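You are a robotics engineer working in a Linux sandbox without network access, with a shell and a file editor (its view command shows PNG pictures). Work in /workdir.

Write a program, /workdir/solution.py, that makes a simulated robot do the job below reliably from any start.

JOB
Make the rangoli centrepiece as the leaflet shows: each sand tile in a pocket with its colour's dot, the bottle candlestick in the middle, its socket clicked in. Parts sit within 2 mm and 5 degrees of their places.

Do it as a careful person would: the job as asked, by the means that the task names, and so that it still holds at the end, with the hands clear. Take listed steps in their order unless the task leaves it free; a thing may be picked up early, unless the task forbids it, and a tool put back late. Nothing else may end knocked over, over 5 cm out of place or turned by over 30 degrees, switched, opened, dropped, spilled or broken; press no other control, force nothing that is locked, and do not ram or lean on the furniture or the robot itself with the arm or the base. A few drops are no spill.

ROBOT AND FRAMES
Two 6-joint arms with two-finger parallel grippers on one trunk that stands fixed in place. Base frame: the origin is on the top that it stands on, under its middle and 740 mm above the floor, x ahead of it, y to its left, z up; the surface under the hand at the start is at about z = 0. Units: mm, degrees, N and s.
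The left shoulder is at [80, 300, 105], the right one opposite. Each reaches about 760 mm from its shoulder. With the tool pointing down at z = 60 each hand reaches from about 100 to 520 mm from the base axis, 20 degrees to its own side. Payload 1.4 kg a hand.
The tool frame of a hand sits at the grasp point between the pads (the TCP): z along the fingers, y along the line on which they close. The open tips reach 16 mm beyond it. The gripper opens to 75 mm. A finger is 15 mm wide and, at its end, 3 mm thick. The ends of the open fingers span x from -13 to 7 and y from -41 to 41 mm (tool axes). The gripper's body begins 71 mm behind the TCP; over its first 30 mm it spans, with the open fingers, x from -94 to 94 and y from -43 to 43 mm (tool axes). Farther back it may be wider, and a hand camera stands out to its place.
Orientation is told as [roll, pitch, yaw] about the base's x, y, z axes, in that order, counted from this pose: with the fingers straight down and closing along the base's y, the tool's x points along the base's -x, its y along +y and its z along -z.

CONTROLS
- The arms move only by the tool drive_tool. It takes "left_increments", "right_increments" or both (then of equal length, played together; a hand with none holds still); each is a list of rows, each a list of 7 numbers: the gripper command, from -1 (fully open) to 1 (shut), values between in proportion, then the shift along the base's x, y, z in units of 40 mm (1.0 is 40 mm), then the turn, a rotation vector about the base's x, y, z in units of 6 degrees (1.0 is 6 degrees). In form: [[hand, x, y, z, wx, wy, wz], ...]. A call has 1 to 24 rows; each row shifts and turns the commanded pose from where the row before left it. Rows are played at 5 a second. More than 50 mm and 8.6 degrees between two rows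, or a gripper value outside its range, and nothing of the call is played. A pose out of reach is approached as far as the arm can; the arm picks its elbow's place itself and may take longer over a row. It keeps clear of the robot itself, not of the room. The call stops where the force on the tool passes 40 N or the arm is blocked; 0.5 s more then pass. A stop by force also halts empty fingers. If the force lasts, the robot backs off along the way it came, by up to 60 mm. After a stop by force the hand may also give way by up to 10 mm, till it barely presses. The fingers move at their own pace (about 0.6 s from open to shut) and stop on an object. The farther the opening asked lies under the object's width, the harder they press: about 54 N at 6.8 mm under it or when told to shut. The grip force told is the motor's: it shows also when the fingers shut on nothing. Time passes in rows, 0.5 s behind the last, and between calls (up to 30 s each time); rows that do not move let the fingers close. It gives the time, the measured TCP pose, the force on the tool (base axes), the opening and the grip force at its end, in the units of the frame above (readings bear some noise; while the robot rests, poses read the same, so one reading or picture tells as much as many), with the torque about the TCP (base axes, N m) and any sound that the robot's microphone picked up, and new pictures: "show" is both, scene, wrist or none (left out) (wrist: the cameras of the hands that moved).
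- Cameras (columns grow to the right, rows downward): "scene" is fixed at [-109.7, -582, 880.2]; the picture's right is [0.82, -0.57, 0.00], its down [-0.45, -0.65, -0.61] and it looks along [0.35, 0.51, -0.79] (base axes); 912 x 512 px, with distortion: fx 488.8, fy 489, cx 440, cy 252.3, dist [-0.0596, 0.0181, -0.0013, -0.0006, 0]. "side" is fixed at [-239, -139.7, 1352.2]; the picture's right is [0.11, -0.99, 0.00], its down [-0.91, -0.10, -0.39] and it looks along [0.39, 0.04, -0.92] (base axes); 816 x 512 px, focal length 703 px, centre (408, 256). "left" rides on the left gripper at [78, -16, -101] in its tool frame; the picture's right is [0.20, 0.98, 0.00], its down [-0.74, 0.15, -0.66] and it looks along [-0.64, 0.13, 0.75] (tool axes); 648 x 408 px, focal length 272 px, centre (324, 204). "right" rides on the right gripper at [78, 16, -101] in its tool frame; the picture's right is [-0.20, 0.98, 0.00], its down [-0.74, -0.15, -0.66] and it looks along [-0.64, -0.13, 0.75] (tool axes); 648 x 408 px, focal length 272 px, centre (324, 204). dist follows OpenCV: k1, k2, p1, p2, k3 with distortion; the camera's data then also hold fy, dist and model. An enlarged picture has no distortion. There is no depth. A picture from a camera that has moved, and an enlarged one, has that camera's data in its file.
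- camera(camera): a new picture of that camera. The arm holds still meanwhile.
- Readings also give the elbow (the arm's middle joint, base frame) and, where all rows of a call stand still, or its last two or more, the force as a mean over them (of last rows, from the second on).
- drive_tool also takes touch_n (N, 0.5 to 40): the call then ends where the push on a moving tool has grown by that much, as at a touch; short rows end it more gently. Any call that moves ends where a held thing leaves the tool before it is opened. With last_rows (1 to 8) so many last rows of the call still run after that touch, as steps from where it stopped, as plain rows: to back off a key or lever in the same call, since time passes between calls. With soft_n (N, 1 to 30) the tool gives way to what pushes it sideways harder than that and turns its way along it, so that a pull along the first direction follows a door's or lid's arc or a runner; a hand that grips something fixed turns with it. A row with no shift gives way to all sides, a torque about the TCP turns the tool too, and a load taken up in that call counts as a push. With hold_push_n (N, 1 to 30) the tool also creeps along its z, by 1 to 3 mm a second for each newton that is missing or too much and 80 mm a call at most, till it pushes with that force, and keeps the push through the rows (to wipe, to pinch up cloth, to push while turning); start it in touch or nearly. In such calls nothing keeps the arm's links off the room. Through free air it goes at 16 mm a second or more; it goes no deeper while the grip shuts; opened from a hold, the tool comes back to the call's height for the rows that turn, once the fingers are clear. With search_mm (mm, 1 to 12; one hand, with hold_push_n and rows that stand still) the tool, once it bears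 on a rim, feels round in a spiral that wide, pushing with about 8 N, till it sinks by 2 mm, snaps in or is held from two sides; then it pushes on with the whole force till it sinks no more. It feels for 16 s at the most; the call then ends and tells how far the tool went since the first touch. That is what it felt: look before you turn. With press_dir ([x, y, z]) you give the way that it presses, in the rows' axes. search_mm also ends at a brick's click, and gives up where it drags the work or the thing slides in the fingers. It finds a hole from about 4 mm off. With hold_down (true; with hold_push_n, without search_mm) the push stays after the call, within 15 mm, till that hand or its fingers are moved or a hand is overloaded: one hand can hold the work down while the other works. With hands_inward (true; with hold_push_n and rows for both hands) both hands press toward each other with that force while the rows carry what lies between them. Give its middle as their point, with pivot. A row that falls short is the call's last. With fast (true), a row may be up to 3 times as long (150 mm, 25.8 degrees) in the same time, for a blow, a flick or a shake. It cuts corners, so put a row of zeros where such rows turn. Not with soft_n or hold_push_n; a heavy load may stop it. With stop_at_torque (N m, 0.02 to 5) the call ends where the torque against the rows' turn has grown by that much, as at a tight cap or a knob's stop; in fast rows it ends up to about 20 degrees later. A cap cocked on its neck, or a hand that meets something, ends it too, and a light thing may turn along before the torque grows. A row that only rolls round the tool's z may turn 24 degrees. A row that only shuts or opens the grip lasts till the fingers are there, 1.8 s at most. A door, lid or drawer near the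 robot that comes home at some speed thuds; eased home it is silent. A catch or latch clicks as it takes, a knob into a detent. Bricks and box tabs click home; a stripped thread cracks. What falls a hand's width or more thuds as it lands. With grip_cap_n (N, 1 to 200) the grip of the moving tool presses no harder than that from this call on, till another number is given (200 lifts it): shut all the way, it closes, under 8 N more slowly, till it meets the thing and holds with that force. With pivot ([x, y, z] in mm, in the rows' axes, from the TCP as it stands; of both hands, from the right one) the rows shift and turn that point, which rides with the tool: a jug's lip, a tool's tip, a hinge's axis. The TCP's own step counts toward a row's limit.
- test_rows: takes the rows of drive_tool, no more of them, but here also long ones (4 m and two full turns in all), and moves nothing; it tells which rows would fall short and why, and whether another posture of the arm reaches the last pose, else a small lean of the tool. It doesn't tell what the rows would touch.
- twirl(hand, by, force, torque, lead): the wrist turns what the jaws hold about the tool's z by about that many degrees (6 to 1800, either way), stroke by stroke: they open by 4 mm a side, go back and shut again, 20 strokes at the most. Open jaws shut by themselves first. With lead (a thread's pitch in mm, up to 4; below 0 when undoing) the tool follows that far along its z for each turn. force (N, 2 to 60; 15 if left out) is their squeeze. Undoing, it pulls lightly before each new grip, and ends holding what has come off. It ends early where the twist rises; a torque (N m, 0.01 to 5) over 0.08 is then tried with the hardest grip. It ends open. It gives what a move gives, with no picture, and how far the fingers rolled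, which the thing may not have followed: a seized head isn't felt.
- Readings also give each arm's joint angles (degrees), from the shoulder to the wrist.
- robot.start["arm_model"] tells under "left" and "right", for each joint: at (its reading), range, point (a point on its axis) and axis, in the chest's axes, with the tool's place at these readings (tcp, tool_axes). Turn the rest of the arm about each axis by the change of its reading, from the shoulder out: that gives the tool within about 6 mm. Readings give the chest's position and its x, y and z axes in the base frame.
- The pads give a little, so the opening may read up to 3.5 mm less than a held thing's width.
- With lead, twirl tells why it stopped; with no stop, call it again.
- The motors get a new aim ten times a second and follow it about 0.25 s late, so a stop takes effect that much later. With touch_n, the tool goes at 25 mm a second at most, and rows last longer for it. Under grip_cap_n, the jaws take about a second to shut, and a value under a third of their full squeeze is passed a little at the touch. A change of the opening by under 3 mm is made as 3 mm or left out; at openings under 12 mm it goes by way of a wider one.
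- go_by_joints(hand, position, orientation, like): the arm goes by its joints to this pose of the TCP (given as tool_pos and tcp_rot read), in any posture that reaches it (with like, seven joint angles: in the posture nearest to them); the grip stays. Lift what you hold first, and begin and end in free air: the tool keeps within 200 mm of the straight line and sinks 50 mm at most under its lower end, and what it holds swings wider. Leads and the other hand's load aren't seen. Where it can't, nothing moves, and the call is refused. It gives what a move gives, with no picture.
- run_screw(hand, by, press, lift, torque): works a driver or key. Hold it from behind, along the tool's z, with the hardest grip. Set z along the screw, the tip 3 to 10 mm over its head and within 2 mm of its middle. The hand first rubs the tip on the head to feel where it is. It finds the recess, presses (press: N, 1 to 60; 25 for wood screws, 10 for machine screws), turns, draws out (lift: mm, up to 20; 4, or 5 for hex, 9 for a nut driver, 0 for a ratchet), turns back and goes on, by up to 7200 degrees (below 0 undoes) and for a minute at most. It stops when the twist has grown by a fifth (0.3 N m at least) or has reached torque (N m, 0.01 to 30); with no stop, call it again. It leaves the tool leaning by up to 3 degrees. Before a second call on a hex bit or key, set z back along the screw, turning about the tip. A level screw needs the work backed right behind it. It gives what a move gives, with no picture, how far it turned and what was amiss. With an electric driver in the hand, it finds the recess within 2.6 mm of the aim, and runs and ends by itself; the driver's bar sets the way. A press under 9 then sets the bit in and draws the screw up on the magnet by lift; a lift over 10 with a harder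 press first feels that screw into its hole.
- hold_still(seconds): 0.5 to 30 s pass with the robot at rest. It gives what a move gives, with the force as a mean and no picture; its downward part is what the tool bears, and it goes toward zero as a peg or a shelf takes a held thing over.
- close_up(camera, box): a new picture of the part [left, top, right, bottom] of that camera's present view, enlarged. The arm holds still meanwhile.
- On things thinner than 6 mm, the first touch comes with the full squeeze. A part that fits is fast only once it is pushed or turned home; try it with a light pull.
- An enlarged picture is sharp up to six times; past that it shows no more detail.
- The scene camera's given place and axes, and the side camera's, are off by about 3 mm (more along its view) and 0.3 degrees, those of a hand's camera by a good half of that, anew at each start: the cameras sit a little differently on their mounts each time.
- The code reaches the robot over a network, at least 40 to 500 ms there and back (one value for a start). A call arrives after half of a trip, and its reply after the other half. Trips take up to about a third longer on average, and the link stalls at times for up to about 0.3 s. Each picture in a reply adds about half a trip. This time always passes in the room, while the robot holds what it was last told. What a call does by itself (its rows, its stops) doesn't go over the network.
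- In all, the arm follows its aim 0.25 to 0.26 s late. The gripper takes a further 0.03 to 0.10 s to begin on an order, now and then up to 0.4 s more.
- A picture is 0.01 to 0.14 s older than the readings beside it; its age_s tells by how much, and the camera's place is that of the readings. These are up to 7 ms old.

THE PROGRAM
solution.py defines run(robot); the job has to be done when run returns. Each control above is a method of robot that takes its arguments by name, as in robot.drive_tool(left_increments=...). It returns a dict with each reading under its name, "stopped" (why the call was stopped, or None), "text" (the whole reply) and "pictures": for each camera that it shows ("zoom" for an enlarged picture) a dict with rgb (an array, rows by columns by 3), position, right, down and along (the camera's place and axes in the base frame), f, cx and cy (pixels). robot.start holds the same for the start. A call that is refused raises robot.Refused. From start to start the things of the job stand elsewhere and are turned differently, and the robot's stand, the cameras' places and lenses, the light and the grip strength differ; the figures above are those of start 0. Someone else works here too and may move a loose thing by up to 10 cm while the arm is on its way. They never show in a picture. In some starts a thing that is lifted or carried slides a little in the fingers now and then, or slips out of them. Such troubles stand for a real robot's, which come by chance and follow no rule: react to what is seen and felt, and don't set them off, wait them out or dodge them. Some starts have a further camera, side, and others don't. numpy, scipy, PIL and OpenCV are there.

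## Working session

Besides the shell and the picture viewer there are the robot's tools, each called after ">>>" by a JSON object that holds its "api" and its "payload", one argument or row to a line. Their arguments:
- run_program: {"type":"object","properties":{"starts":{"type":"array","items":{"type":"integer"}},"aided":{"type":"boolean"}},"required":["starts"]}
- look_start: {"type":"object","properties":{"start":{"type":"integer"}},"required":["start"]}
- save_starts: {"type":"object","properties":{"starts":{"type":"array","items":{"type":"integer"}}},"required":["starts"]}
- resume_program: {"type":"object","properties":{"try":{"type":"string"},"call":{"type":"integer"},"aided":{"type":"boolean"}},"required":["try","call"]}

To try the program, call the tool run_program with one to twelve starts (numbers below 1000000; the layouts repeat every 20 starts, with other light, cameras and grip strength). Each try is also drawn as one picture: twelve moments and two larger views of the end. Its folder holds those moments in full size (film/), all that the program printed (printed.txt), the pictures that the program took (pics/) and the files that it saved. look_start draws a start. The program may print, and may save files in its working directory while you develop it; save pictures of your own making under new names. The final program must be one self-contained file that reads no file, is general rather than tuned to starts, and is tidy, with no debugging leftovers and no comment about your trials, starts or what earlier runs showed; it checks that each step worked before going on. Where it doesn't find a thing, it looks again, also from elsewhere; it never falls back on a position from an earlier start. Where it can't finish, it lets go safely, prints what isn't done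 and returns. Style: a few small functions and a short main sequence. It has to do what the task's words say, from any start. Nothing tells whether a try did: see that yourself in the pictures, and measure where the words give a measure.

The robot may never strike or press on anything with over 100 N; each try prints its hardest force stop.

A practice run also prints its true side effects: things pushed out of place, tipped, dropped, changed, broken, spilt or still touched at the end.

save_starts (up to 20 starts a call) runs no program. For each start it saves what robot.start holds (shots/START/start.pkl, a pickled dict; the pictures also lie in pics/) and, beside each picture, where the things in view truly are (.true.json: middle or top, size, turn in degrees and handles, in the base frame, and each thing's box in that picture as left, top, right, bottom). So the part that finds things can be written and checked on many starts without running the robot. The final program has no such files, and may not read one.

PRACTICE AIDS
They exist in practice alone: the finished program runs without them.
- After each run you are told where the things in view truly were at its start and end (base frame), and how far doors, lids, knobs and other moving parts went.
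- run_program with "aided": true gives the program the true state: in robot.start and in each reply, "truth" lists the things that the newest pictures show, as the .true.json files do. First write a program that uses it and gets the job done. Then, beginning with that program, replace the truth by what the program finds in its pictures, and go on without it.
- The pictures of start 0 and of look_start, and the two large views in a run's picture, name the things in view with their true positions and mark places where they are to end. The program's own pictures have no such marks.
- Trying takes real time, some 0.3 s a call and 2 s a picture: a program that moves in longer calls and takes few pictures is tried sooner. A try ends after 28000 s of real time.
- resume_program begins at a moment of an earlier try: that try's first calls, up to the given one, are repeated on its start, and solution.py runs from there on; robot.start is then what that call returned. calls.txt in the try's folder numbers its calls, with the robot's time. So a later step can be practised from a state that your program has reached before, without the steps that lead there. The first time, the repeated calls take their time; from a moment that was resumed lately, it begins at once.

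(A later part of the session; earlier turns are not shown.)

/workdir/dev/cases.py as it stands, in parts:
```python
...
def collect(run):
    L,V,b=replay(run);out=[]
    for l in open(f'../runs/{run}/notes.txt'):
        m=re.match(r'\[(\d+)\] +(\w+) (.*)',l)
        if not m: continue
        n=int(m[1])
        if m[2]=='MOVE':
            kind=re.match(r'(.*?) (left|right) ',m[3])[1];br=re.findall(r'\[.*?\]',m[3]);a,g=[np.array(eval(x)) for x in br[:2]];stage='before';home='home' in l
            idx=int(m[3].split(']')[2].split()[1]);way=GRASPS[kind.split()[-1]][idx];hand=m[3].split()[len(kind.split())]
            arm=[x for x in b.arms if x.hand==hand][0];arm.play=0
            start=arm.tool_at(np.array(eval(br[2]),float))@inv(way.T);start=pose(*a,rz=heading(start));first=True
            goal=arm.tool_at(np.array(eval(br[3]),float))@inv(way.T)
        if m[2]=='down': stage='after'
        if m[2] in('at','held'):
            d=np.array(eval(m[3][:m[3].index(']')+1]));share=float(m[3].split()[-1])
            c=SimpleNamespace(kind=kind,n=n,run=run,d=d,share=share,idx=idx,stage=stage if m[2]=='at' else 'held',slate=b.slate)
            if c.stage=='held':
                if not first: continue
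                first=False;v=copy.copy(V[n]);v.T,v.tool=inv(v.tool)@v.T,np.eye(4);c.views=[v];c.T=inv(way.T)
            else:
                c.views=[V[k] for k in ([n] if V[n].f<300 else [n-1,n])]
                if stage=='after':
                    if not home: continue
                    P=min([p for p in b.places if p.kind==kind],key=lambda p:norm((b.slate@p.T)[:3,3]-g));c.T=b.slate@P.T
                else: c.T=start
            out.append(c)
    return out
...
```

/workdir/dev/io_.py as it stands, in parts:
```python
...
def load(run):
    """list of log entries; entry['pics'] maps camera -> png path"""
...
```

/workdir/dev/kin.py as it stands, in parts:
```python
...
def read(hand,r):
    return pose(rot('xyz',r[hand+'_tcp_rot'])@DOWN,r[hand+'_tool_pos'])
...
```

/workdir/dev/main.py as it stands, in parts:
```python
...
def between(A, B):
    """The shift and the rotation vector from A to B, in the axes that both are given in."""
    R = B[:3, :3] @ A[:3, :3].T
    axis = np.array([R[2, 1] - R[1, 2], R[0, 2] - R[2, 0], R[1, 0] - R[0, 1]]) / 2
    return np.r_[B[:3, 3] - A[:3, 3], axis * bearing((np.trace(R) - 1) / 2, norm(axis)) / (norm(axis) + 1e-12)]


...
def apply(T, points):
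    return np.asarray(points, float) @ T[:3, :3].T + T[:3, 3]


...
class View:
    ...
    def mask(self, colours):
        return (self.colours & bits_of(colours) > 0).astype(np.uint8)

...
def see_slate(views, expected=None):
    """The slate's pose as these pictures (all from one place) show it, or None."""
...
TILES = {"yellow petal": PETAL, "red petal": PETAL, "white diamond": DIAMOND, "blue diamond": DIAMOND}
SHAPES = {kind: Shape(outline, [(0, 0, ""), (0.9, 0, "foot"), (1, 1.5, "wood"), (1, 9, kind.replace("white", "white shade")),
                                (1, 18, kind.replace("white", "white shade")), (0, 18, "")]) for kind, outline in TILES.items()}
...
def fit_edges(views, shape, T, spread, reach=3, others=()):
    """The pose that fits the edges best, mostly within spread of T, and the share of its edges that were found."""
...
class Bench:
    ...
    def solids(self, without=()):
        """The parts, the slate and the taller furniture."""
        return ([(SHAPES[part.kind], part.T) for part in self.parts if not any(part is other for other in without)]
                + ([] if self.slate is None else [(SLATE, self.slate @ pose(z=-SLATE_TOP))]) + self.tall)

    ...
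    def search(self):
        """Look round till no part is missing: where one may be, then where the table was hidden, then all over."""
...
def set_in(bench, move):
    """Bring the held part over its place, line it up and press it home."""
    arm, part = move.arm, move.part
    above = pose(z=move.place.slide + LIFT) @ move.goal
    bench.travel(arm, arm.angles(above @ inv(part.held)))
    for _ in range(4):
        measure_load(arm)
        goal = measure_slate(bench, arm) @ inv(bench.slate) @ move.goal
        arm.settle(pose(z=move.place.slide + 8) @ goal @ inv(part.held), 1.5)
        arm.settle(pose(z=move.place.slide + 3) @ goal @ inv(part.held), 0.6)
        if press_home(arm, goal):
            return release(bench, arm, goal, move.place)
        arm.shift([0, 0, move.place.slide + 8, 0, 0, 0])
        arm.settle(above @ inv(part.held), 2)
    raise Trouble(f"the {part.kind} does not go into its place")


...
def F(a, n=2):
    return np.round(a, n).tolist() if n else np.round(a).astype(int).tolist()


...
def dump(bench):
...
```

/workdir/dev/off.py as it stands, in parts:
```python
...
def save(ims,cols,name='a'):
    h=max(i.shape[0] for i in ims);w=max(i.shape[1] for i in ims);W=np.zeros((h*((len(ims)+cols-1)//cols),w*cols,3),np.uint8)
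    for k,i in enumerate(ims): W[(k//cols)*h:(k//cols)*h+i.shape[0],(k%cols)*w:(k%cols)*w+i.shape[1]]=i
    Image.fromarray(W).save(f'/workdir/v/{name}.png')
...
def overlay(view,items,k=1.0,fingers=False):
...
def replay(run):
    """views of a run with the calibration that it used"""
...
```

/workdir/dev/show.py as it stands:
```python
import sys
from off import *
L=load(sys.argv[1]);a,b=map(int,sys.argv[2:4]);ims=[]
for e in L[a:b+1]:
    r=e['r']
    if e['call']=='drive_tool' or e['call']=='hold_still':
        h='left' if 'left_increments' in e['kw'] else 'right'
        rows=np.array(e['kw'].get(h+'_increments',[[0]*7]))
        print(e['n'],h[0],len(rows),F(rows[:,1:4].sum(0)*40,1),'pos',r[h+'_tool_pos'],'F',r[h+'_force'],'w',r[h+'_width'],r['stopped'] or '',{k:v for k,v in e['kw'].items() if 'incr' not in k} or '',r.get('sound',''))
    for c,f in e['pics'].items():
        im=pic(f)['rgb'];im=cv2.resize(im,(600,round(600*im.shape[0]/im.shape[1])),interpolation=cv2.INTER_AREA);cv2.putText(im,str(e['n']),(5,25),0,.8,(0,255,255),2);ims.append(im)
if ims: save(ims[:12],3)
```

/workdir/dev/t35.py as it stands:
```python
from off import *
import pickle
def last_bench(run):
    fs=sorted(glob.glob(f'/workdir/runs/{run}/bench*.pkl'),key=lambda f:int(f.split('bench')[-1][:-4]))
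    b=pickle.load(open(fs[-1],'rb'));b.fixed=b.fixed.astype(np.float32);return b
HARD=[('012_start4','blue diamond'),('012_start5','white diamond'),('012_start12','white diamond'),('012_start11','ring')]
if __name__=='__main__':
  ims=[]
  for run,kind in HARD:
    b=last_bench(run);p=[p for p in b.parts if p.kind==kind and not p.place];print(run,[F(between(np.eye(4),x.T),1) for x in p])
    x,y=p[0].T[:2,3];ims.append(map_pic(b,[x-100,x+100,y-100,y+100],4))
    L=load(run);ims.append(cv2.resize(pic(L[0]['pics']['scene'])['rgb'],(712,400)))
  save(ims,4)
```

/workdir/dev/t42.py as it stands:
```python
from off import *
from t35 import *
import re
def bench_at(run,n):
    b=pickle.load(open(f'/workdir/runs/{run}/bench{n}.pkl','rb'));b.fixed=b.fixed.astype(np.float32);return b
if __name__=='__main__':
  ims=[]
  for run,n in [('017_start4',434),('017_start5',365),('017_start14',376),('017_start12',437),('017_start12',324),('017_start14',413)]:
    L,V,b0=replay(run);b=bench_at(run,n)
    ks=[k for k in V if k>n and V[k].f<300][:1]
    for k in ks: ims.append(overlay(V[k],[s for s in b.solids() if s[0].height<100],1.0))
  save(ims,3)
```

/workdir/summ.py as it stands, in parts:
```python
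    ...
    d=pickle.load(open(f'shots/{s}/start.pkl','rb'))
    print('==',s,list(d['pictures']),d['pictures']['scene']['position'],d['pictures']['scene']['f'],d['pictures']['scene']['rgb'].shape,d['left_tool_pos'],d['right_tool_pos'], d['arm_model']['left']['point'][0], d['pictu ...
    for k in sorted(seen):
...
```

View /workdir/v/a.png

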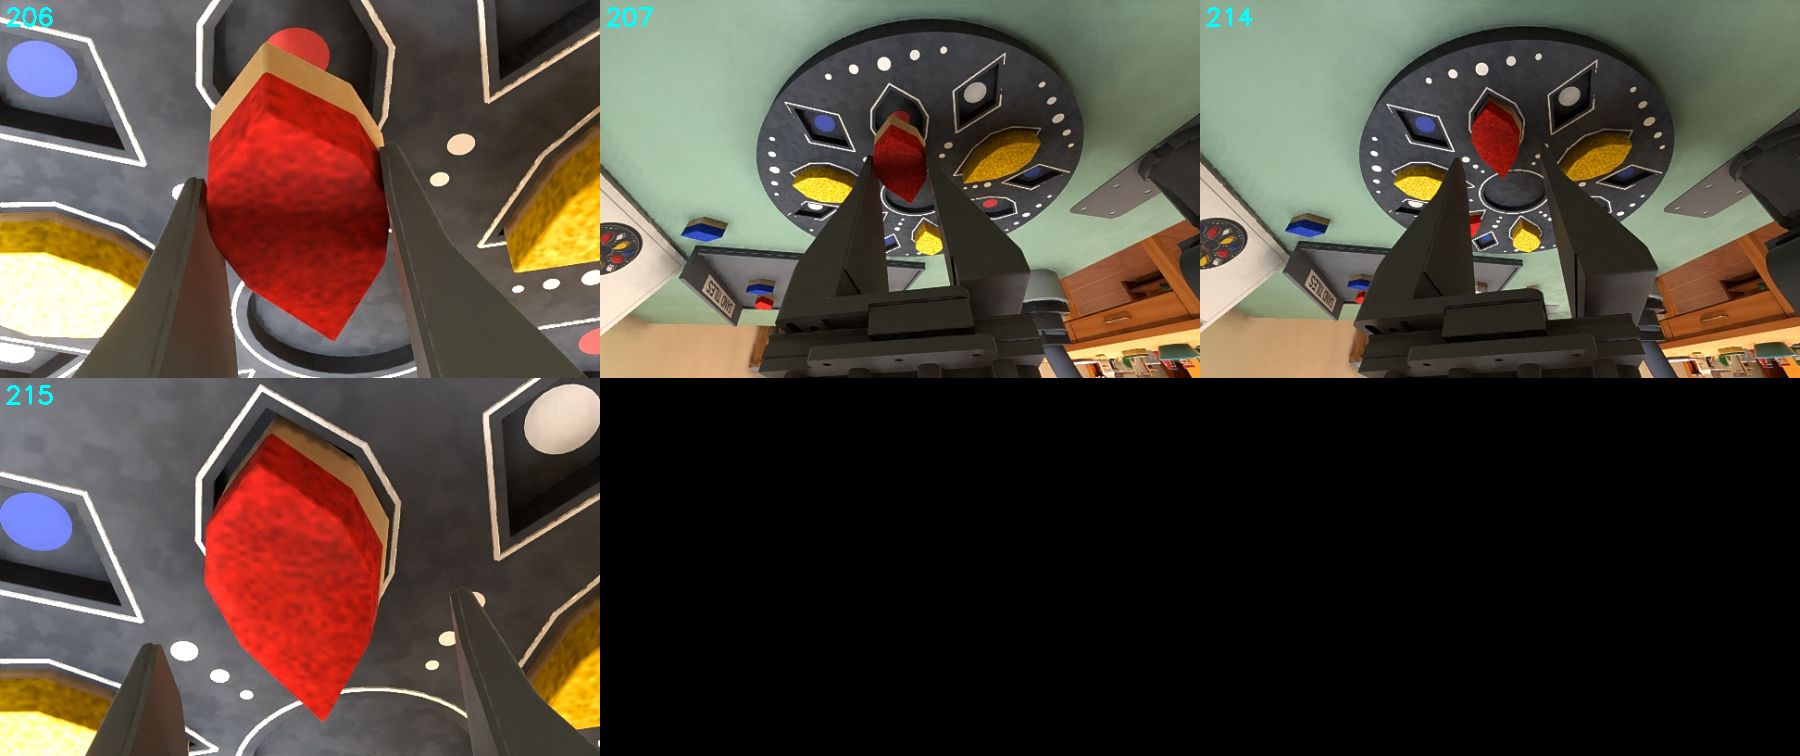

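```bash
cd /workdir/dev; cat > t50.py <<'E'
from off import *
import pickle,re,ast,sys
cases=[]
for run in sorted(os.listdir('../runs')):
    if not run.startswith(('017','018','019')): continue
    txt=open(f'../runs/{run}/notes.txt').read()
    L,V,b0=replay(run)
    for m in txt.split('MOVE ')[1:]:
        h=m.split('\n')[0]
        if 'home' not in h or ' down ' not in m: continue
        tail=m[m.rindex(' down '):]
        at=re.search(r'\[(\d+)\]  at (\[.*\]) (\S+)',tail)
        if not at or 'does not go' in m: continue
        n=int(at[1]);kind=' '.join(h.split()[:2]) if h.split()[1] in('petal','diamond') else h.split()[0]
        goal=np.array(ast.literal_eval(re.search(r'home (\[.*?\])',h)[1]))
        f=f'../runs/{run}/bench{n}.pkl'
        if not os.path.exists(f) or n not in V or n-1 not in V: continue
        b=pickle.load(open(f,'rb'))
        place=min([p for p in b.places if p.kind==kind],key=lambda p:norm((b.slate@p.T)[:3,3]-goal))
        others=b.solids([p for p in b.parts if norm(p.T[:3,3]-goal)<8 and p.kind==kind])
        vs=[V[n-1],V[n]]
        for v in vs: v.mask('green')
        for v in vs: v.arm=SimpleNamespace(**vars(v.arm));v.__dict__.pop('colours')
        cases.append(dict(run=run,n=n,kind=kind,place=place,slate=b.slate,others=[(s,T) for s,T in others],views=vs,at=at[2],share=at[3],down=tail.split('\n')[0],trouble='TROUBLE' in tail))
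    print(run,len(cases),flush=True)
pickle.dump(cases,open('/workdir/dev/rel.pkl','wb'))
E
time python t50.py | tail -3; ls -la rel.pkl; df -h /workdir | tail -1; free -g
```

```text
019_start31 385
019_start33 400
019_start35 415
-rw-r--r-- 1 agent agent 699046069 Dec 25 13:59 rel.pkl
/dev/vda        252G  7.8G   74G  10% /
               total        used        free      shared  buff/cache   available
Mem:               3           0           1           0           2           3
Swap:              0           0           0
real	1m11.312s
user	0m59.300s
sys	0m4.342s
```

```bash
cd /workdir/dev; cat > t51.py <<'E'
from off import *
import pickle,collections,sys
C=pickle.load(open('rel.pkl','rb'))
R=collections.defaultdict(list)
spread=eval(sys.argv[1]);reach=float(sys.argv[2])
for i,c in enumerate(C):
    if c['kind'] not in TILES: continue
    w,z=c['views']
    if 'S' not in c: c['S']=see_slate([w],c['slate'])
    S=c['S']
    if S is None: print('no slate',c['run'],c['n']);continue
    goal=S@c['place'].T
    T,share=fit_edges([z],SHAPES[c['kind']],goal,spread,reach,c['others'])
    T0,share0=fit_edges([z],SHAPES[c['kind']],goal,[.3,.3,.3,.2,.2,.5],1.5,c['others'])
    d=between(goal,T);top=np.abs(apply(T,SHAPES[c['kind']].skin)-apply(goal,SHAPES[c['kind']].skin))[:,2].max()
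    R[c['kind']].append((norm(d[:2]),d[2],norm(d[3:5]),top,share,share0,i))
for k,v in R.items():
    v=np.array(v);print(k,len(v),'mean',v.mean(0)[:6],'sd',v.std(0)[:6])
    bad=set(np.argsort(-v[:,3])[:4])|set(np.argsort(v[:,5])[:4])
    for j in sorted(bad,key=lambda j:-v[j,3]): c=C[int(v[j,6])];print('   ',v[j],c['run'],c['n'],c['trouble'])
E
time python t51.py "[1.5,1.5,2,3,3,2]" 5
```

```text
yellow petal 82 mean [0.73 0.53 0.43 0.72 0.95 0.93] sd [0.35 0.73 0.31 0.73 0.03 0.06]
    [  2.82   6.32   0.52   6.46   0.94   0.49 187.  ] 018_start36 171 True
    [  0.72   1.26   1.64   1.95   0.94   0.91 283.  ] 019_start22 188 False
    [  0.73   0.7    1.22   1.29   0.88   0.89 296.  ] 019_start26 123 False
    [  0.87   0.94   0.72   1.28   0.95   0.95 105.  ] 017_start8 123 False
    [  0.73   0.95   0.51   1.12   0.89   0.79 401.  ] 019_start35 373 False
    [  0.77   0.62   0.31   0.69   0.89   0.86 206.  ] 018_start37 198 False
    [  0.63   0.32   0.1    0.37   0.94   0.85 107.  ] 017_start8 168 False
red petal 81 mean [0.59 0.2  0.59 0.57 0.96 0.94] sd [0.35 0.58 1.4  0.8  0.03 0.08]
    [  2.25   4.08  12.88   7.2    0.89   0.36 330.  ] 019_start28 215 False
    [  1.08   1.09   0.96   1.52   0.98   0.82 203.  ] 018_start37 133 False
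    [  0.73   0.99   1.41   1.37   0.99   0.88 301.  ] 019_start26 266 False
    [  1.34   0.86   0.99   1.31   0.97   0.96 327.  ] 019_start28 143 False
    [  0.72   0.75   0.68   0.92   0.89   0.76 219.  ] 018_start38 141 False
    [ 0.32  0.32  0.11  0.36  0.83  0.8  20.  ] 017_start11 166 False
blue diamond 80 mean [ 0.55 -0.04  0.73  0.53  0.94  0.93] sd [0.23 0.41 0.31 0.28 0.03 0.05]
    [  0.82  -1.12   1.64   1.61   0.96   0.95 348.  ] 019_start29 333 False
    [  0.96   0.86   1.17   1.26   0.85   0.78 259.  ] 019_start20 319 False
    [  0.48   0.94   0.84   1.21   0.91   0.91 334.  ] 019_start28 332 False
    [  0.74   0.89   0.57   1.07   0.94   0.92 111.  ] 017_start8 264 False
    [ 0.37 -0.52  0.6   0.71  0.89  0.79 53.  ] 017_start14 324 False
    [  0.84  -0.35   1.02   0.61   0.93   0.75 378.  ] 019_start31 350 False
    [  0.33  -0.08   1.02   0.28   0.86   0.81 287.  ] 019_start22 359 False
white diamond 83 mean [0.61 0.22 0.85 0.6  0.91 0.9 ] sd [0.31 0.48 0.38 0.42 0.05 0.07]
    [ 1.69  2.4   2.38  2.83  0.85  0.73 12.  ] 017_start10 419 True
    [ 1.27  1.43  1.83  1.76  0.88  0.88 87.  ] 017_start4 404 False
    [  1.42   1.29   1.44   1.66   0.94   0.84 261.  ] 019_start20 371 False
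    [  1.43   1.28   1.57   1.64   0.89   0.84 336.  ] 019_start28 378 False
    [  0.59  -0.33   1.47   0.69   0.86   0.74 322.  ] 019_start27 442 False
    [  0.62  -0.22   0.89   0.46   0.73   0.74 320.  ] 019_start27 371 False
    [  0.47  -0.09   0.93   0.37   0.82   0.71 276.  ] 019_start21 412 False
real	1m19.427s
user	2m36.232s
sys	0m0.426s
```

```bash
cd /workdir/dev; cat > t52.py <<'E'
import re,glob,ast,numpy as np,sys
import matplotlib
E
cat > t52.py <<'E'
import re,glob,ast,numpy as np,sys
rows=[]
for f in sorted(sum([glob.glob(f'/workdir/runs/{r}_*/notes.txt') for r in ('016','017','018','019')],[])):
    for m in open(f).read().split('MOVE')[1:]:
        h=m.split('\n')[0]
        if 'home' not in h: continue
        kind=h.split()[1] if h.split()[1] in('petal','diamond') else h.split()[0]
        if kind=='socket': continue
        for p in m.split(' over ')[1:]:
            ds=[(ast.literal_eval(a),ast.literal_eval(b)) for a,b in re.findall(r' down (\[.*?\]) (\[.*?\])',p)]
            if not ds: continue
            at=re.search(r' at (\[.*\])',p);d,Fo=ds[-1]
            rows.append((d[2]+.15*Fo[2],d[2],Fo[2],np.hypot(*d[:2]),len(ds),kind,f.split('/')[-2],at and ast.literal_eval(at[1])[2],'TROUBLE' in p))
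rows.sort(key=lambda r:-r[0])
print(len(rows))
for r in rows[:90]:
    if r[1]<2.5: print('%.1f z %.1f F %.0f xy %.1f n %d'%r[:5],*r[5:])
E
python t52.py
```

```text
477
4.8 z 2.1 F 18 xy 0.2 n 3 petal 018_start38 None False
4.7 z 2.4 F 16 xy 1.2 n 2 diamond 019_start31 None False
4.6 z 0.1 F 30 xy 3.2 n 2 diamond 019_start27 0.09 False
4.6 z 0.9 F 24 xy 3.4 n 1 petal 019_start28 2.26 False
4.5 z 2.3 F 15 xy 1.6 n 3 petal 017_start5 None False
4.4 z 0.6 F 25 xy 3.3 n 3 petal 018_start36 6.61 True
4.4 z 2.1 F 15 xy 0.9 n 3 petal 017_start4 None False
4.4 z 2.4 F 13 xy 0.6 n 3 petal 017_start4 None False
4.3 z 1.6 F 18 xy 1.7 n 3 petal 017_start5 0.21 False
4.2 z 2.2 F 13 xy 0.9 n 3 petal 018_start36 None False
4.2 z 2.2 F 14 xy 1.4 n 3 petal 018_start24 None False
4.2 z 2.2 F 13 xy 1.3 n 3 petal 018_start25 None False
4.1 z 1.7 F 16 xy 2.0 n 3 petal 018_start34 0.26 False
4.0 z 1.5 F 17 xy 1.6 n 2 petal 019_start31 None False
3.9 z 2.1 F 12 xy 2.6 n 2 petal 019_start31 None False
3.6 z 1.3 F 16 xy 1.3 n 3 diamond 017_start5 0.43 False
3.5 z 0.3 F 21 xy 2.2 n 3 diamond 017_start10 0.63 False
3.3 z 1.4 F 12 xy 0.4 n 2 petal 019_start31 None False
3.2 z 1.2 F 13 xy 1.2 n 2 petal 019_start31 0.12 False
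3.1 z -0.6 F 25 xy 0.8 n 3 diamond 018_start32 1.34 False
3.0 z 0.9 F 14 xy 0.5 n 1 diamond 019_start35 -0.18 False
2.6 z 0.2 F 16 xy 0.4 n 1 dish 018_start24 1.16 False
2.5 z 0.3 F 14 xy 0.5 n 1 dish 017_start10 0.99 False
2.5 z 1.1 F 9 xy 2.4 n 1 petal 019_start20 0.47 False
2.5 z 0.9 F 11 xy 4.0 n 2 dish 018_start37 0.52 False
2.4 z 0.8 F 11 xy 0.7 n 1 dish 019_start35 0.68 False
2.4 z -0.2 F 17 xy 0.7 n 1 petal 019_start27 0.86 False
2.0 z 0.2 F 12 xy 1.2 n 1 dish 017_start11 0.68 False
2.0 z -0.4 F 16 xy 0.7 n 1 diamond 017_start10 0.75 False
2.0 z 0.1 F 13 xy 0.4 n 1 dish 019_start29 1.11 False
1.8 z 0.2 F 11 xy 4.7 n 1 candle 019_start27 -0.1 False
1.8 z 0.0 F 12 xy 0.7 n 1 ring 017_start10 0.16 False
1.8 z -0.1 F 13 xy 0.5 n 1 diamond 019_start35 1.16 False
1.7 z -1.3 F 20 xy 0.2 n 1 petal 019_start28 0.63 False
1.7 z 0.1 F 10 xy 1.1 n 1 dish 018_start34 0.99 False
1.6 z -0.4 F 14 xy 0.5 n 1 diamond 019_start27 0.78 False
1.6 z -0.4 F 13 xy 0.6 n 1 diamond 019_start21 0.28 False
1.5 z -0.1 F 11 xy 1.4 n 1 dish 019_start21 0.89 False
1.5 z -0.6 F 14 xy 0.5 n 1 diamond 017_start11 0.62 False
1.5 z -0.8 F 15 xy 1.3 n 1 diamond 017_start15 0.91 False
1.4 z -0.7 F 14 xy 0.9 n 1 diamond 018_start37 0.35 False
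1.4 z -0.4 F 12 xy 1.1 n 1 dish 019_start27 0.09 False
1.4 z -0.8 F 14 xy 0.7 n 1 petal 019_start27 0.83 False
1.4 z -0.1 F 10 xy 0.5 n 1 dish 019_start20 0.74 False
1.3 z -0.7 F 13 xy 0.6 n 1 petal 019_start28 1.45 False
1.3 z -0.2 F 10 xy 1.1 n 1 petal 018_start37 1.46 False
1.3 z -0.7 F 13 xy 0.3 n 1 diamond 017_start14 1.27 False
1.3 z -0.2 F 10 xy 0.8 n 1 dish 017_start5 0.43 False
1.3 z -0.7 F 13 xy 1.4 n 1 dish 019_start28 0.46 False
1.2 z -0.8 F 14 xy 0.6 n 1 petal 018_start37 0.32 False
1.2 z 0.3 F 6 xy 2.8 n 1 ring 019_start31 0.67 False
1.2 z 0.1 F 7 xy 4.3 n 1 petal 019_start35 1.84 False
```

```bash
cd /workdir; grep -n "MOVE bottle" runs/019_start30/notes.txt; awk '/MOVE bottle/{f=1} f' runs/019_start30/notes.txt | cut -c1-200 | uniq; cd dev; python show.py 019_start30 440 456
```

```text
128:[417] MOVE bottle right [387, -353, 6] -> home [274, -111, 14] 2.7 5 [-10, 5, 96, 63, 3, 5] [40, -5, 104, 65, 2, 4]
[417] MOVE bottle right [387, -353, 6] -> home [274, -111, 14] 2.7 5 [-10, 5, 96, 63, 3, 5] [40, -5, 104, 65, 2, 4]
[420]  at [0.19, 0.72, 0.17, 0.01, 0.22, 0.27] 0.85
[424]  grasp [0.45, 0.16, -0.43, 0.07, 0.22, 0.28]
[425]  width 24.8
[428]  held [-0.29, -0.67, -0.19, 0.26, 0.15, -0.1] 0.86
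[429]  slate [1.15, -0.48, 0.24, 0.07, 0.03, -0.25]
[432]  over [-0.12, 0.2, 8.8, -0.03, -0.01, -0.11]
[433]  down [-1.03, 0.42, -0.64, 0.17, 0.02, 0.09] [1.2, 2.1, 7.4] 
[438]  at [-0.24, 0.34, -0.19, -0.14, 0.2, -0.35] 0.82
[438] MOVE ring right [240, -314, 6] -> home [274, -111, 122] 5.7 6 [-19, -16, 142, 59, -27, -94] [40, -13, 115, 54, 3, 4]
[441]  at [-1.88, -2.3, 1.0, -0.1, 0.06, 0.11] 0.98
[443]  grasp [-0.03, 0.27, -0.46, -0.07, -0.23, -0.3]
[444]  width 48.2
[447]  held [4.68, -0.03, 3.58, 0.19, -0.01, -0.34] -0.05
[447] TROUBLE the ring cannot be made out in the fingers
[448] SLIPPED ring [273, -114, 183] 
[448] search ['ring'] [273, -114, 183]
[450] search ['ring'] [275, -81, 183]
[452] search ['ring'] [341, -204, 183]
[455] MOVE ring right [257, -317, 6] -> home [274, -111, 122] 4.7 5 [-10, -18, 143, 47, -15, -53] [39, -6, 107, 63, -3, -11]
[458]  at [0.43, -0.64, 1.14, -0.07, 0.08, -0.03] 0.97
[464]  grasp [0.25, 0.78, 0.03, -0.04, 0.11, 0.08]
[465]  width 44.6
[468]  held [-0.75, 0.46, -0.26, 0.15, -0.13, -0.16] 0.91
[469]  slate [0.75, -0.11, 0.27, 0.19, 0.05, 0.01]
[470]  bottle [0.17, -0.18, 0.02, -0.28, 0.21, 0.0] 0.8
[473]  over [-0.46, 0.01, 45.28, 0.01, 0.02, 0.02]
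[474]  down [-0.84, -0.44, -1.04, 0.54, 0.07, 0.06] [-0.3, 0.4, 10.5] 
[479]  at [0.05, -0.45, -0.1, 0.16, 0.22, 0.12] 0.84
[479] MOVE socket right [214, -405, 6] -> home [274, -111, 152] 3.2 5 [-32, -26, 144, 49, 11, 27] [40, -4, 94, 74, 2, 4]
[481] gone socket [214, -405, 6]
[481] TROUBLE something has been moved
[481] search ['socket'] [214, -405, 6]
[483] MOVE socket right [179, -409, 0] -> home [274, -111, 152] 3.6 5 [-39, -32, 148, 53, 13, 35] [39, -4, 94, 74, -3, -11]
[485]  at [-1.62, -0.33, -0.07, 0.01, -0.02, -0.02] 0.24
[485] TROUBLE the socket is not where it was
[485] search ['socket'] [179, -409, 0]
[488] MOVE socket right [183, -406, 0] -> home [274, -111, 152] 3.8 5 [-36, -29, 146, 56, 18, 53] [41, -4, 94, 75, 8, 19]
[490]  at [-1.94, -0.21, 0.26, 0.01, 0.01, 0.02] 0.21
[490] TROUBLE the socket is not where it was
[490] search ['socket'] [183, -406, 0]
[492] MOVE socket right [185, -405, 0] -> home [274, -111, 152] 4.1 5 [-46, -28, 146, 56, -16, -58] [38, -3, 93, 76, -8, -26]
[495] gone red petal [217, -153, 14]
[495] TROUBLE something has been moved
[495] search ['red petal'] [217, -153, 14]
[497] TROUBLE no arm can bring the red petal to its place
[500] cpu 143.036196421
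442 r 4 [1.2, 6.0, -18.0] pos [220.5, -326.0, 34.8] F [0.0, -0.9, 0.5] w 60.1   
443 r 4 [0.7, 6.7, -12.5] pos [221.2, -319.1, 21.7] F [-0.3, -0.3, 0.5] w 60.1   
444 r 2 [0.0, 0.0, 0.0] pos [219.4, -316.7, 23.1] F [-0.3, -0.6, 7.0] w 48.2   
445 r 6 [0.0, 0.0, 18.0] pos [221.8, -318.1, 39.5] F [-0.6, -1.0, -3.9] w 48.2   
446 r 22 [49.0, 190.6, 155.0] pos [270.4, -129.9, 195.7] F [0.0, -0.3, -0.5] w 0.0   
448 r 2 [0.0, 0.0, 0.0] pos [270.4, -129.9, 195.6] F [-0.9, -1.2, 0.3] w 0.0   
449 r 24 [31.9, 72.3, -48.7] pos [301.2, -56.3, 146.3] F [0.3, -2.1, 0.5] w 0.0   
451 r 15 [-87.6, -1.4, -39.9] pos [215.3, -58.0, 104.2] F [1.8, 1.9, 1.1] w 0.0   
453 r 24 [96.7, -159.2, 98.5] pos [311.6, -217.3, 204.5] F [-1.0, 1.8, -1.2] w 0.0   
454 r 10 [24.9, -11.7, -104.5] pos [335.7, -227.8, 99.9] F [-0.5, 0.5, 1.1] w 0.0   
456 r 22 [-105.2, -102.5, -47.3] pos [232.2, -330.4, 53.1] F [-0.2, -0.5, 1.3] w 59.4   
```

View /workdir/v/a.png

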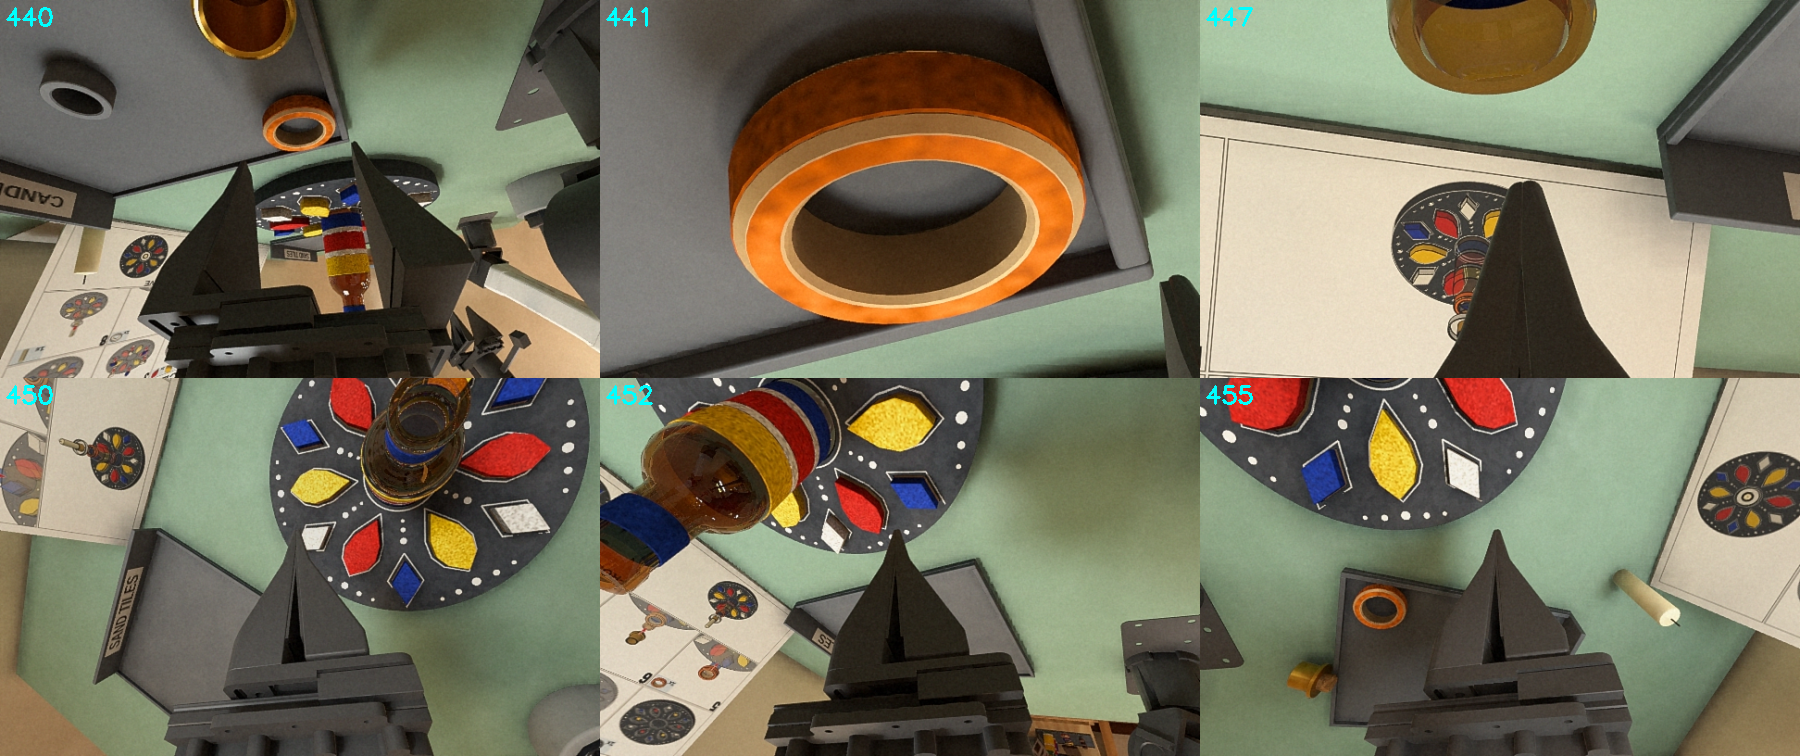

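```bash
cd /workdir/dev; python - <<'E'
from off import *
from t42 import bench_at
run='019_start30'
L,V,b0=replay(run)
for e in L[436:460]:
    r=e['r'];print(e['n'],e['call'],r.get('time_s'),r.get('right_tool_pos'),r.get('right_tcp_rot'),r.get('right_force'),r.get('right_width'),r.get('heard'),[ (k,v) for k,v in r.items() if 'leant' in k or 'reach' in k])
b=bench_at(run,438)
for p in b.parts:
    if not p.place: print(p.kind,F(p.T[:3,3],0))
ims=[overlay(V[440],[s for s in b.solids() if s[0].height<200],1.4)]
for n in (455,457,481,483,484,485): 
    if n in V: ims.append(cv2.resize(V[n].rgb,(907,571)))
save(ims[:4],2)
E
cat ../runs/019_start30/printed.txt | cut -c1-300; ls ../runs/019_start30/film
```

```text
436 drive_tool 735.3 [265.2, -135.7, 180.5] [-0.7, -17.0, 35.1] [-0.1, -1.2, -1.9] 40.0 None []
437 camera None None None None None None []
438 close_up None None None None None None []
439 drive_tool 741.1 [218.5, -331.6, 52.8] [4.1, -27.8, 72.0] [-1.1, -0.2, 0.8] 60.1 None []
440 camera None None None None None None []
441 close_up None None None None None None []
442 drive_tool 743.0 [220.5, -326.0, 34.8] [4.5, -27.8, 72.2] [0.0, -0.9, 0.5] 60.1 None []
443 drive_tool 744.4 [221.2, -319.1, 21.7] [4.1, -27.5, 72.0] [-0.3, -0.3, 0.5] 60.1 None []
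444 drive_tool 750.1 [219.4, -316.7, 23.1] [4.8, -28.0, 72.1] [-0.3, -0.6, 7.0] 48.2 None []
445 drive_tool 751.9 [221.8, -318.1, 39.5] [4.2, -27.8, 72.3] [-0.6, -1.0, -3.9] 48.2 None []
446 drive_tool 757.3 [270.4, -129.9, 195.7] [-1.2, -24.6, 35.3] [0.0, -0.3, -0.5] 0.0 None []
447 close_up None None None None None None []
448 drive_tool 758.6 [270.4, -129.9, 195.6] [-1.2, -24.6, 35.3] [-0.9, -1.2, 0.3] 0.0 None []
449 drive_tool 764.2 [301.2, -56.3, 146.3] [-10.0, 34.5, 123.7] [0.3, -2.1, 0.5] 0.0 None []
450 camera None None None None None None []
451 drive_tool 768.1 [215.3, -58.0, 104.2] [-14.5, 0.6, 72.0] [1.8, 1.9, 1.1] 0.0 None []
452 camera None None None None None None []
453 drive_tool 774.5 [311.6, -217.3, 204.5] [30.4, -0.7, -63.0] [-1.0, 1.8, -1.2] 0.0 None []
454 drive_tool 777.0 [335.7, -227.8, 99.9] [7.8, 11.7, -72.2] [-0.5, 0.5, 1.1] 0.0 None []
455 camera None None None None None None []
456 drive_tool 783.0 [232.2, -330.4, 53.1] [3.0, -17.3, 42.9] [-0.2, -0.5, 1.3] 59.4 None []
457 camera None None None None None None []
458 close_up None None None None None None []
459 drive_tool 784.9 [236.0, -326.3, 34.8] [3.0, -16.9, 42.7] [0.0, -0.1, 1.2] 59.4 None []
dish [328, -463, 6]
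ring [240, -314, 6]
candle [513, -285, 0]
socket [214, -405, 6]
Not finished: no arm can bring the red petal to its place ['red petal', 'socket', 'dish', 'candle']
00_0s.png
01_24s.png
02_69s.png
03_99s.png
04_139s.png
05_185s.png
06_281s.png
07_350s.png
08_438s.png
09_559s.png
10_774s.png
11_897s.png
```

View /workdir/v/a.png

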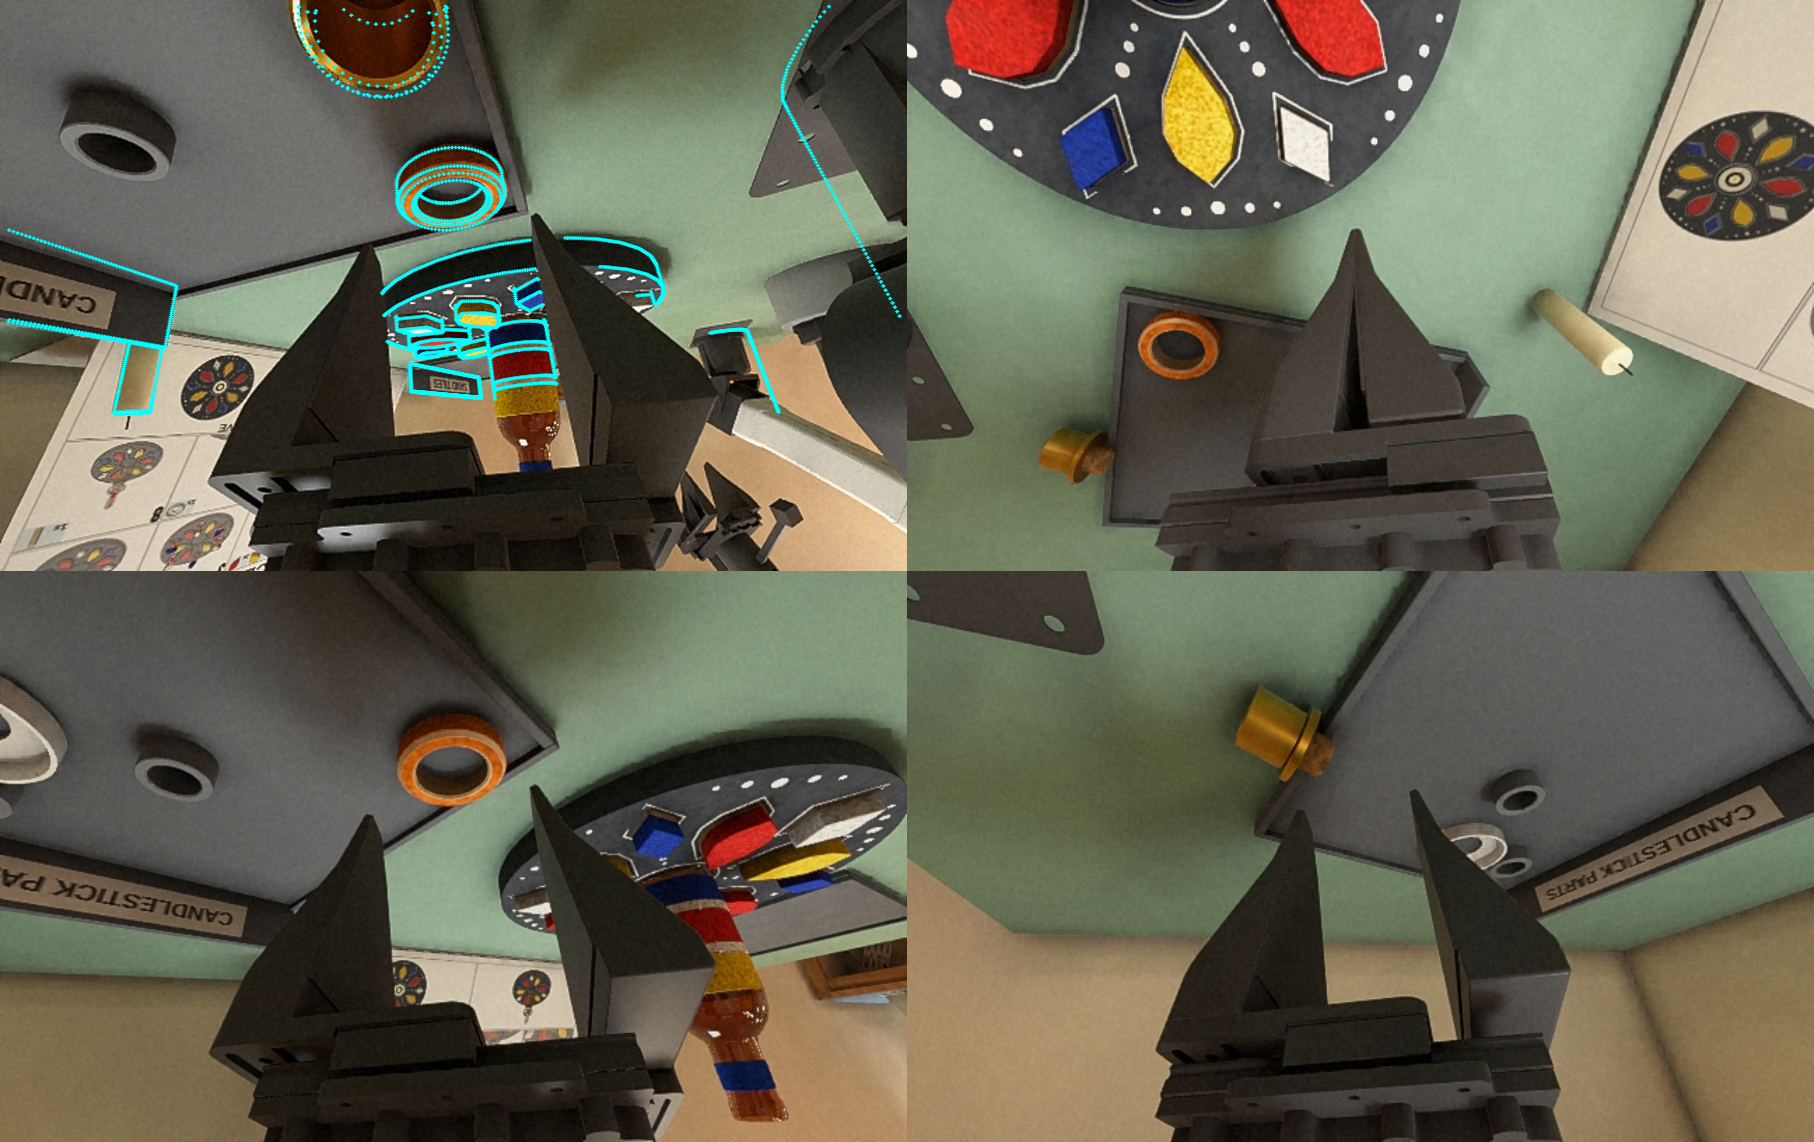

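```bash
cd /workdir; awk '/MOVE bottle/{f=1} f' runs/019_start21/notes.txt | cut -c1-200 | head -50; cd dev; python show.py 019_start21 420 452; python - <<'E'
import re,glob,collections,numpy as np
D=collections.defaultdict(list)
for f in sorted(glob.glob('/workdir/runs/01[6789]_*/notes.txt')):
    for m in open(f).read().split('MOVE ')[1:]:
        h=m.split('\n')[0];w=re.search(r' width (\S+)',m)
        if w and 'rough' not in h: D[(h.split()[1] if h.split()[1] in('petal','diamond') else h.split()[0])].append(float(w[1]))
for k,v in D.items(): print(k,sorted(collections.Counter(np.round(np.array(v)*2)/2).items()))
E
```

```text
[412] MOVE bottle right [491, -401, 0] -> home [243, -112, 14] 2.7 5 [-12, 31, 62, 67, 0, 5] [46, -10, 107, 63, 0, 7]
[417]  at [0.41, -0.24, -0.33, 0.03, 0.26, -0.13] 0.8
[424]  grasp [0.03, -0.23, -0.2, -0.04, -0.01, -0.06]
[425]  width 24.8
[429]  held [0.36, 0.03, 0.03, -0.57, 1.83, 0.72] 0.19
[429] TROUBLE the bottle cannot be made out in the fingers
[432]  held [-0.43, -0.85, -4.76, -0.06, 3.4, 0.2] 0.29
[434] TROUBLE the right arm does not get to its place
[437]  held [1.04, 0.38, -2.04, -0.7, -0.03, 0.91] 0.15
[439] TROUBLE the right arm does not get to its place
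[442]  held [-7.98, -0.94, 17.2, -0.13, -5.4, -1.02] 0.64
[444] TROUBLE the right arm does not get to its place
[447]  held [-3.03, 0.21, 0.73, -0.14, -1.17, -0.16] 0.83
[448]  over [-1.64, 0.79, 5.33, 0.02, 0.38, 0.06]
[449]  down [-4.03, -1.7, -0.85, -0.13, 0.52, -0.02] [3.7, 2.5, 8.4] 
[454]  at [-3.51, -0.72, -0.39, -0.14, 0.12, 0.71] 0.8
[454] MOVE bottle right [372, 7, 0] -> home [243, -112, 14] 2.7 5 [45, 30, 63, 67, -4, -4] [45, -10, 107, 63, -6, -8]
[457]  at [-0.59, -0.75, -0.35, -0.07, 0.13, 0.25] 0.8
[463]  grasp [-0.12, 0.62, -0.28, 0.12, 0.02, -0.08]
[464]  width 24.8
[467]  held [0.36, 0.05, -0.57, 0.17, 0.13, 0.11] 0.84
[468]  slate [0.43, 0.53, 0.23, 0.07, -0.04, 0.02]
[472]  over [-0.29, 0.49, 9.45, 0.07, 0.12, 0.07]
[473]  down [1.0, 1.9, -1.95, 0.49, -0.31, 0.1] [-0.5, -0.5, 14.0] 
[478]  at [-0.17, 0.46, -0.09, -0.16, 0.2, 0.67] 0.81
[478] MOVE ring right [260, -365, 6] -> home [243, -112, 122] 3.7 4 [-19, -9, 135, 45, 4, 29] [46, -1, 101, 70, -1, 7]
[481]  at [1.46, -0.59, 0.31, 0.05, 0.04, 0.08] 0.94
[487]  grasp [0.4, 0.29, -0.32, 0.04, 0.24, -0.01]
[488]  width 44.4
[491]  held [-0.56, 0.21, -0.19, -0.02, -0.06, 0.06] 0.84
[492]  slate [1.09, 0.55, -0.22, 0.06, -0.12, 0.0]
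[493]  bottle [-0.58, 0.54, 0.65, 0.04, 0.13, 0.0] 0.81
[495]  over [0.1, 0.08, 45.03, 0.08, 0.12, 0.07]
[496]  down [0.2, -1.03, -1.25, 0.37, -0.26, 0.04] [1.3, 2.1, 11.9] 
[501]  at [-0.5, -0.26, -0.4, 0.13, 0.04, -0.19] 0.8
[501] MOVE socket right [364, -501, 6] -> home [243, -112, 152] 3.0 5 [-33, 14, 107, 38, -2, 0] [46, -9, 97, 71, 0, 7]
[505]  at [1.2, -1.08, 0.16, 0.03, 0.06, -0.02] 0.77
[512]  grasp [0.13, -0.41, -0.5, -0.03, -0.12, 0.09]
[513]  width 24.4
[517]  held [-0.24, -0.38, 0.16, -0.18, 0.43, 0.05] 0.79
[518]  slate [1.31, -0.05, -0.04, 0.06, -0.01, -0.09]
[519]  bottle [-0.06, 0.8, 0.12, -0.03, -0.03, 0.0] 0.74
[521]  over [-0.2, -0.01, 15.49, -0.1, -0.06, 0.01]
[522]  down [1.13, 0.86, -0.48, 0.51, -0.7, 0.02] [-0.3, -0.1, 13.8] 
[523]  down [0.78, 0.26, -1.92, 0.76, -1.01, 0.11] [-1.1, -1.5, 13.9] snap
[527] MOVE dish right [223, -470, 6] -> home [243, -112, 168] 4.5 5 [-49, -10, 136, 40, -15, -45] [46, -9, 98, 71, 0, 7]
[531]  at [0.58, -0.28, 0.55, -0.06, -0.04, -0.02] 0.81
[534]  grasp [0.07, -0.65, -0.34, 0.11, 0.06, -0.06]
[535]  width 53.3
[539]  held [0.09, -0.5, -0.03, -0.13, 0.07, 0.1] 0.69
420 r 3 [-1.6, -0.3, -0.3] pos [494.6, -389.1, 151.7] F [5.0, -1.3, 0.9] w 40.3   
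421 r 4 [4.6, -1.7, -12.7] pos [499.4, -390.2, 140.3] F [1.4, -0.2, 0.8] w 40.3   
422 r 3 [-0.1, -0.4, -0.9] pos [499.3, -390.2, 140.2] F [-0.4, 1.1, 1.6] w 40.3   
423 r 3 [-0.1, -0.5, -0.8] pos [499.3, -390.2, 140.2] F [-1.5, 0.5, 0.4] w 40.3   
424 r 3 [-0.1, -0.5, -0.8] pos [499.2, -391.4, 138.8] F [0.0, 0.0, 1.4] w 40.3   
425 r 2 [0.0, 0.0, 0.0] pos [498.9, -391.5, 137.7] F [-3.1, 0.5, -0.8] w 24.8   
426 r 6 [0.0, 0.0, 18.0] pos [498.1, -390.7, 155.8] F [-6.3, 1.0, -2.8] w 24.4   
427 r 24 [-257.4, 288.5, 24.0] pos [242.9, -103.4, 177.4] F [-0.9, -1.2, -1.8] w 24.4   
428 r 1 [0.0, 0.0, 0.0] pos [242.9, -103.4, 177.4] F [-0.3, -1.2, -1.8] w 24.4   
430 r 2 [0.0, 0.0, 0.0] pos [242.9, -103.4, 177.4] F [-0.1, -1.2, -1.6] w 24.4   
431 r 15 [118.6, 113.6, -17.9] pos [361.3, 10.6, 160.9] F [-2.3, -2.8, -2.6] w 24.4   
433 r 4 [0.7, -0.7, -13.4] pos [361.6, 10.5, 156.7] F [-0.1, -0.4, 15.8] w 24.4   
434 r 3 [0.4, -0.6, -9.2] pos [362.4, 10.5, 153.0] F [-3.8, -2.7, 23.8] w 24.4   
435 r 2 [0.0, 0.0, 0.0] pos [362.5, 10.6, 153.1] F [-3.8, -3.4, 23.9] w 24.4   
436 r 8 [-0.6, -1.1, 6.4] pos [360.5, 8.6, 156.2] F [-3.3, -4.5, 17.6] w 24.4   
438 r 3 [1.3, 1.1, -8.6] pos [377.5, 25.8, 154.4] F [-1.2, -1.4, 18.1] w 24.4   
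439 r 4 [-15.7, -16.1, -6.8] pos [375.9, 22.9, 151.8] F [1.3, 2.0, 20.9] w 24.4   
440 r 2 [0.0, 0.0, 0.0] pos [375.9, 22.8, 151.8] F [0.8, 1.9, 20.0] w 24.4   
441 r 10 [-4.2, -3.2, 7.7] pos [350.5, 0.8, 150.3] F [-1.1, -2.1, 20.6] w 24.4   
443 r 5 [20.6, 19.9, 10.6] pos [358.9, 6.2, 153.2] F [-4.9, -4.0, 7.9] w 24.4   
444 r 4 [12.7, 14.0, 7.7] pos [374.5, 22.0, 155.1] F [4.7, 4.4, 4.6] w 24.4   
445 r 2 [0.0, 0.0, 0.0] pos [374.5, 22.0, 155.1] F [4.2, 3.4, 4.2] w 24.4   
446 r 9 [-3.2, -2.2, 17.6] pos [374.9, 21.6, 172.6] F [-3.5, -3.8, -4.2] w 24.4   
448 r 4 [-3.7, -1.6, -11.9] pos [370.0, 21.2, 160.0] F [4.1, 3.8, 0.1] w 24.4   
449 r 6 [0.0, 0.0, -9.3] pos [368.2, 19.1, 153.9] F [3.7, 2.5, 8.4] w 24.4   
450 r 3 [0.0, 0.0, 2.0] pos [368.6, 19.1, 154.3] F [-3.8, -5.0, -3.2] w 24.4   
451 r 2 [0.0, 0.0, 0.0] pos [369.8, 20.4, 155.0] F [-4.8, -4.5, -3.4] w 39.6   
452 r 5 [-4.9, -6.1, 34.1] pos [367.2, 17.2, 164.5] F [2.0, 1.3, 0.7] w 39.6   
petal [(np.float64(28.5), 178), (np.float64(54.5), 3)]
diamond [(np.float64(19.0), 9), (np.float64(19.5), 147), (np.float64(20.0), 1), (np.float64(22.5), 1), (np.float64(24.0), 1), (np.float64(38.5), 11)]
bottle [(np.float64(24.5), 5), (np.float64(25.0), 22)]
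ring [(np.float64(43.5), 8), (np.float64(44.0), 5), (np.float64(44.5), 8), (np.float64(45.0), 4), (np.float64(48.0), 2)]
socket [(np.float64(24.0), 5), (np.float64(24.5), 16), (np.float64(25.0), 3)]
dish [(np.float64(53.0), 7), (np.float64(53.5), 2), (np.float64(54.0), 6), (np.float64(54.5), 8), (np.float64(55.0), 1)]
candle [(np.float64(18.5), 23), (np.float64(19.0), 1)]
```

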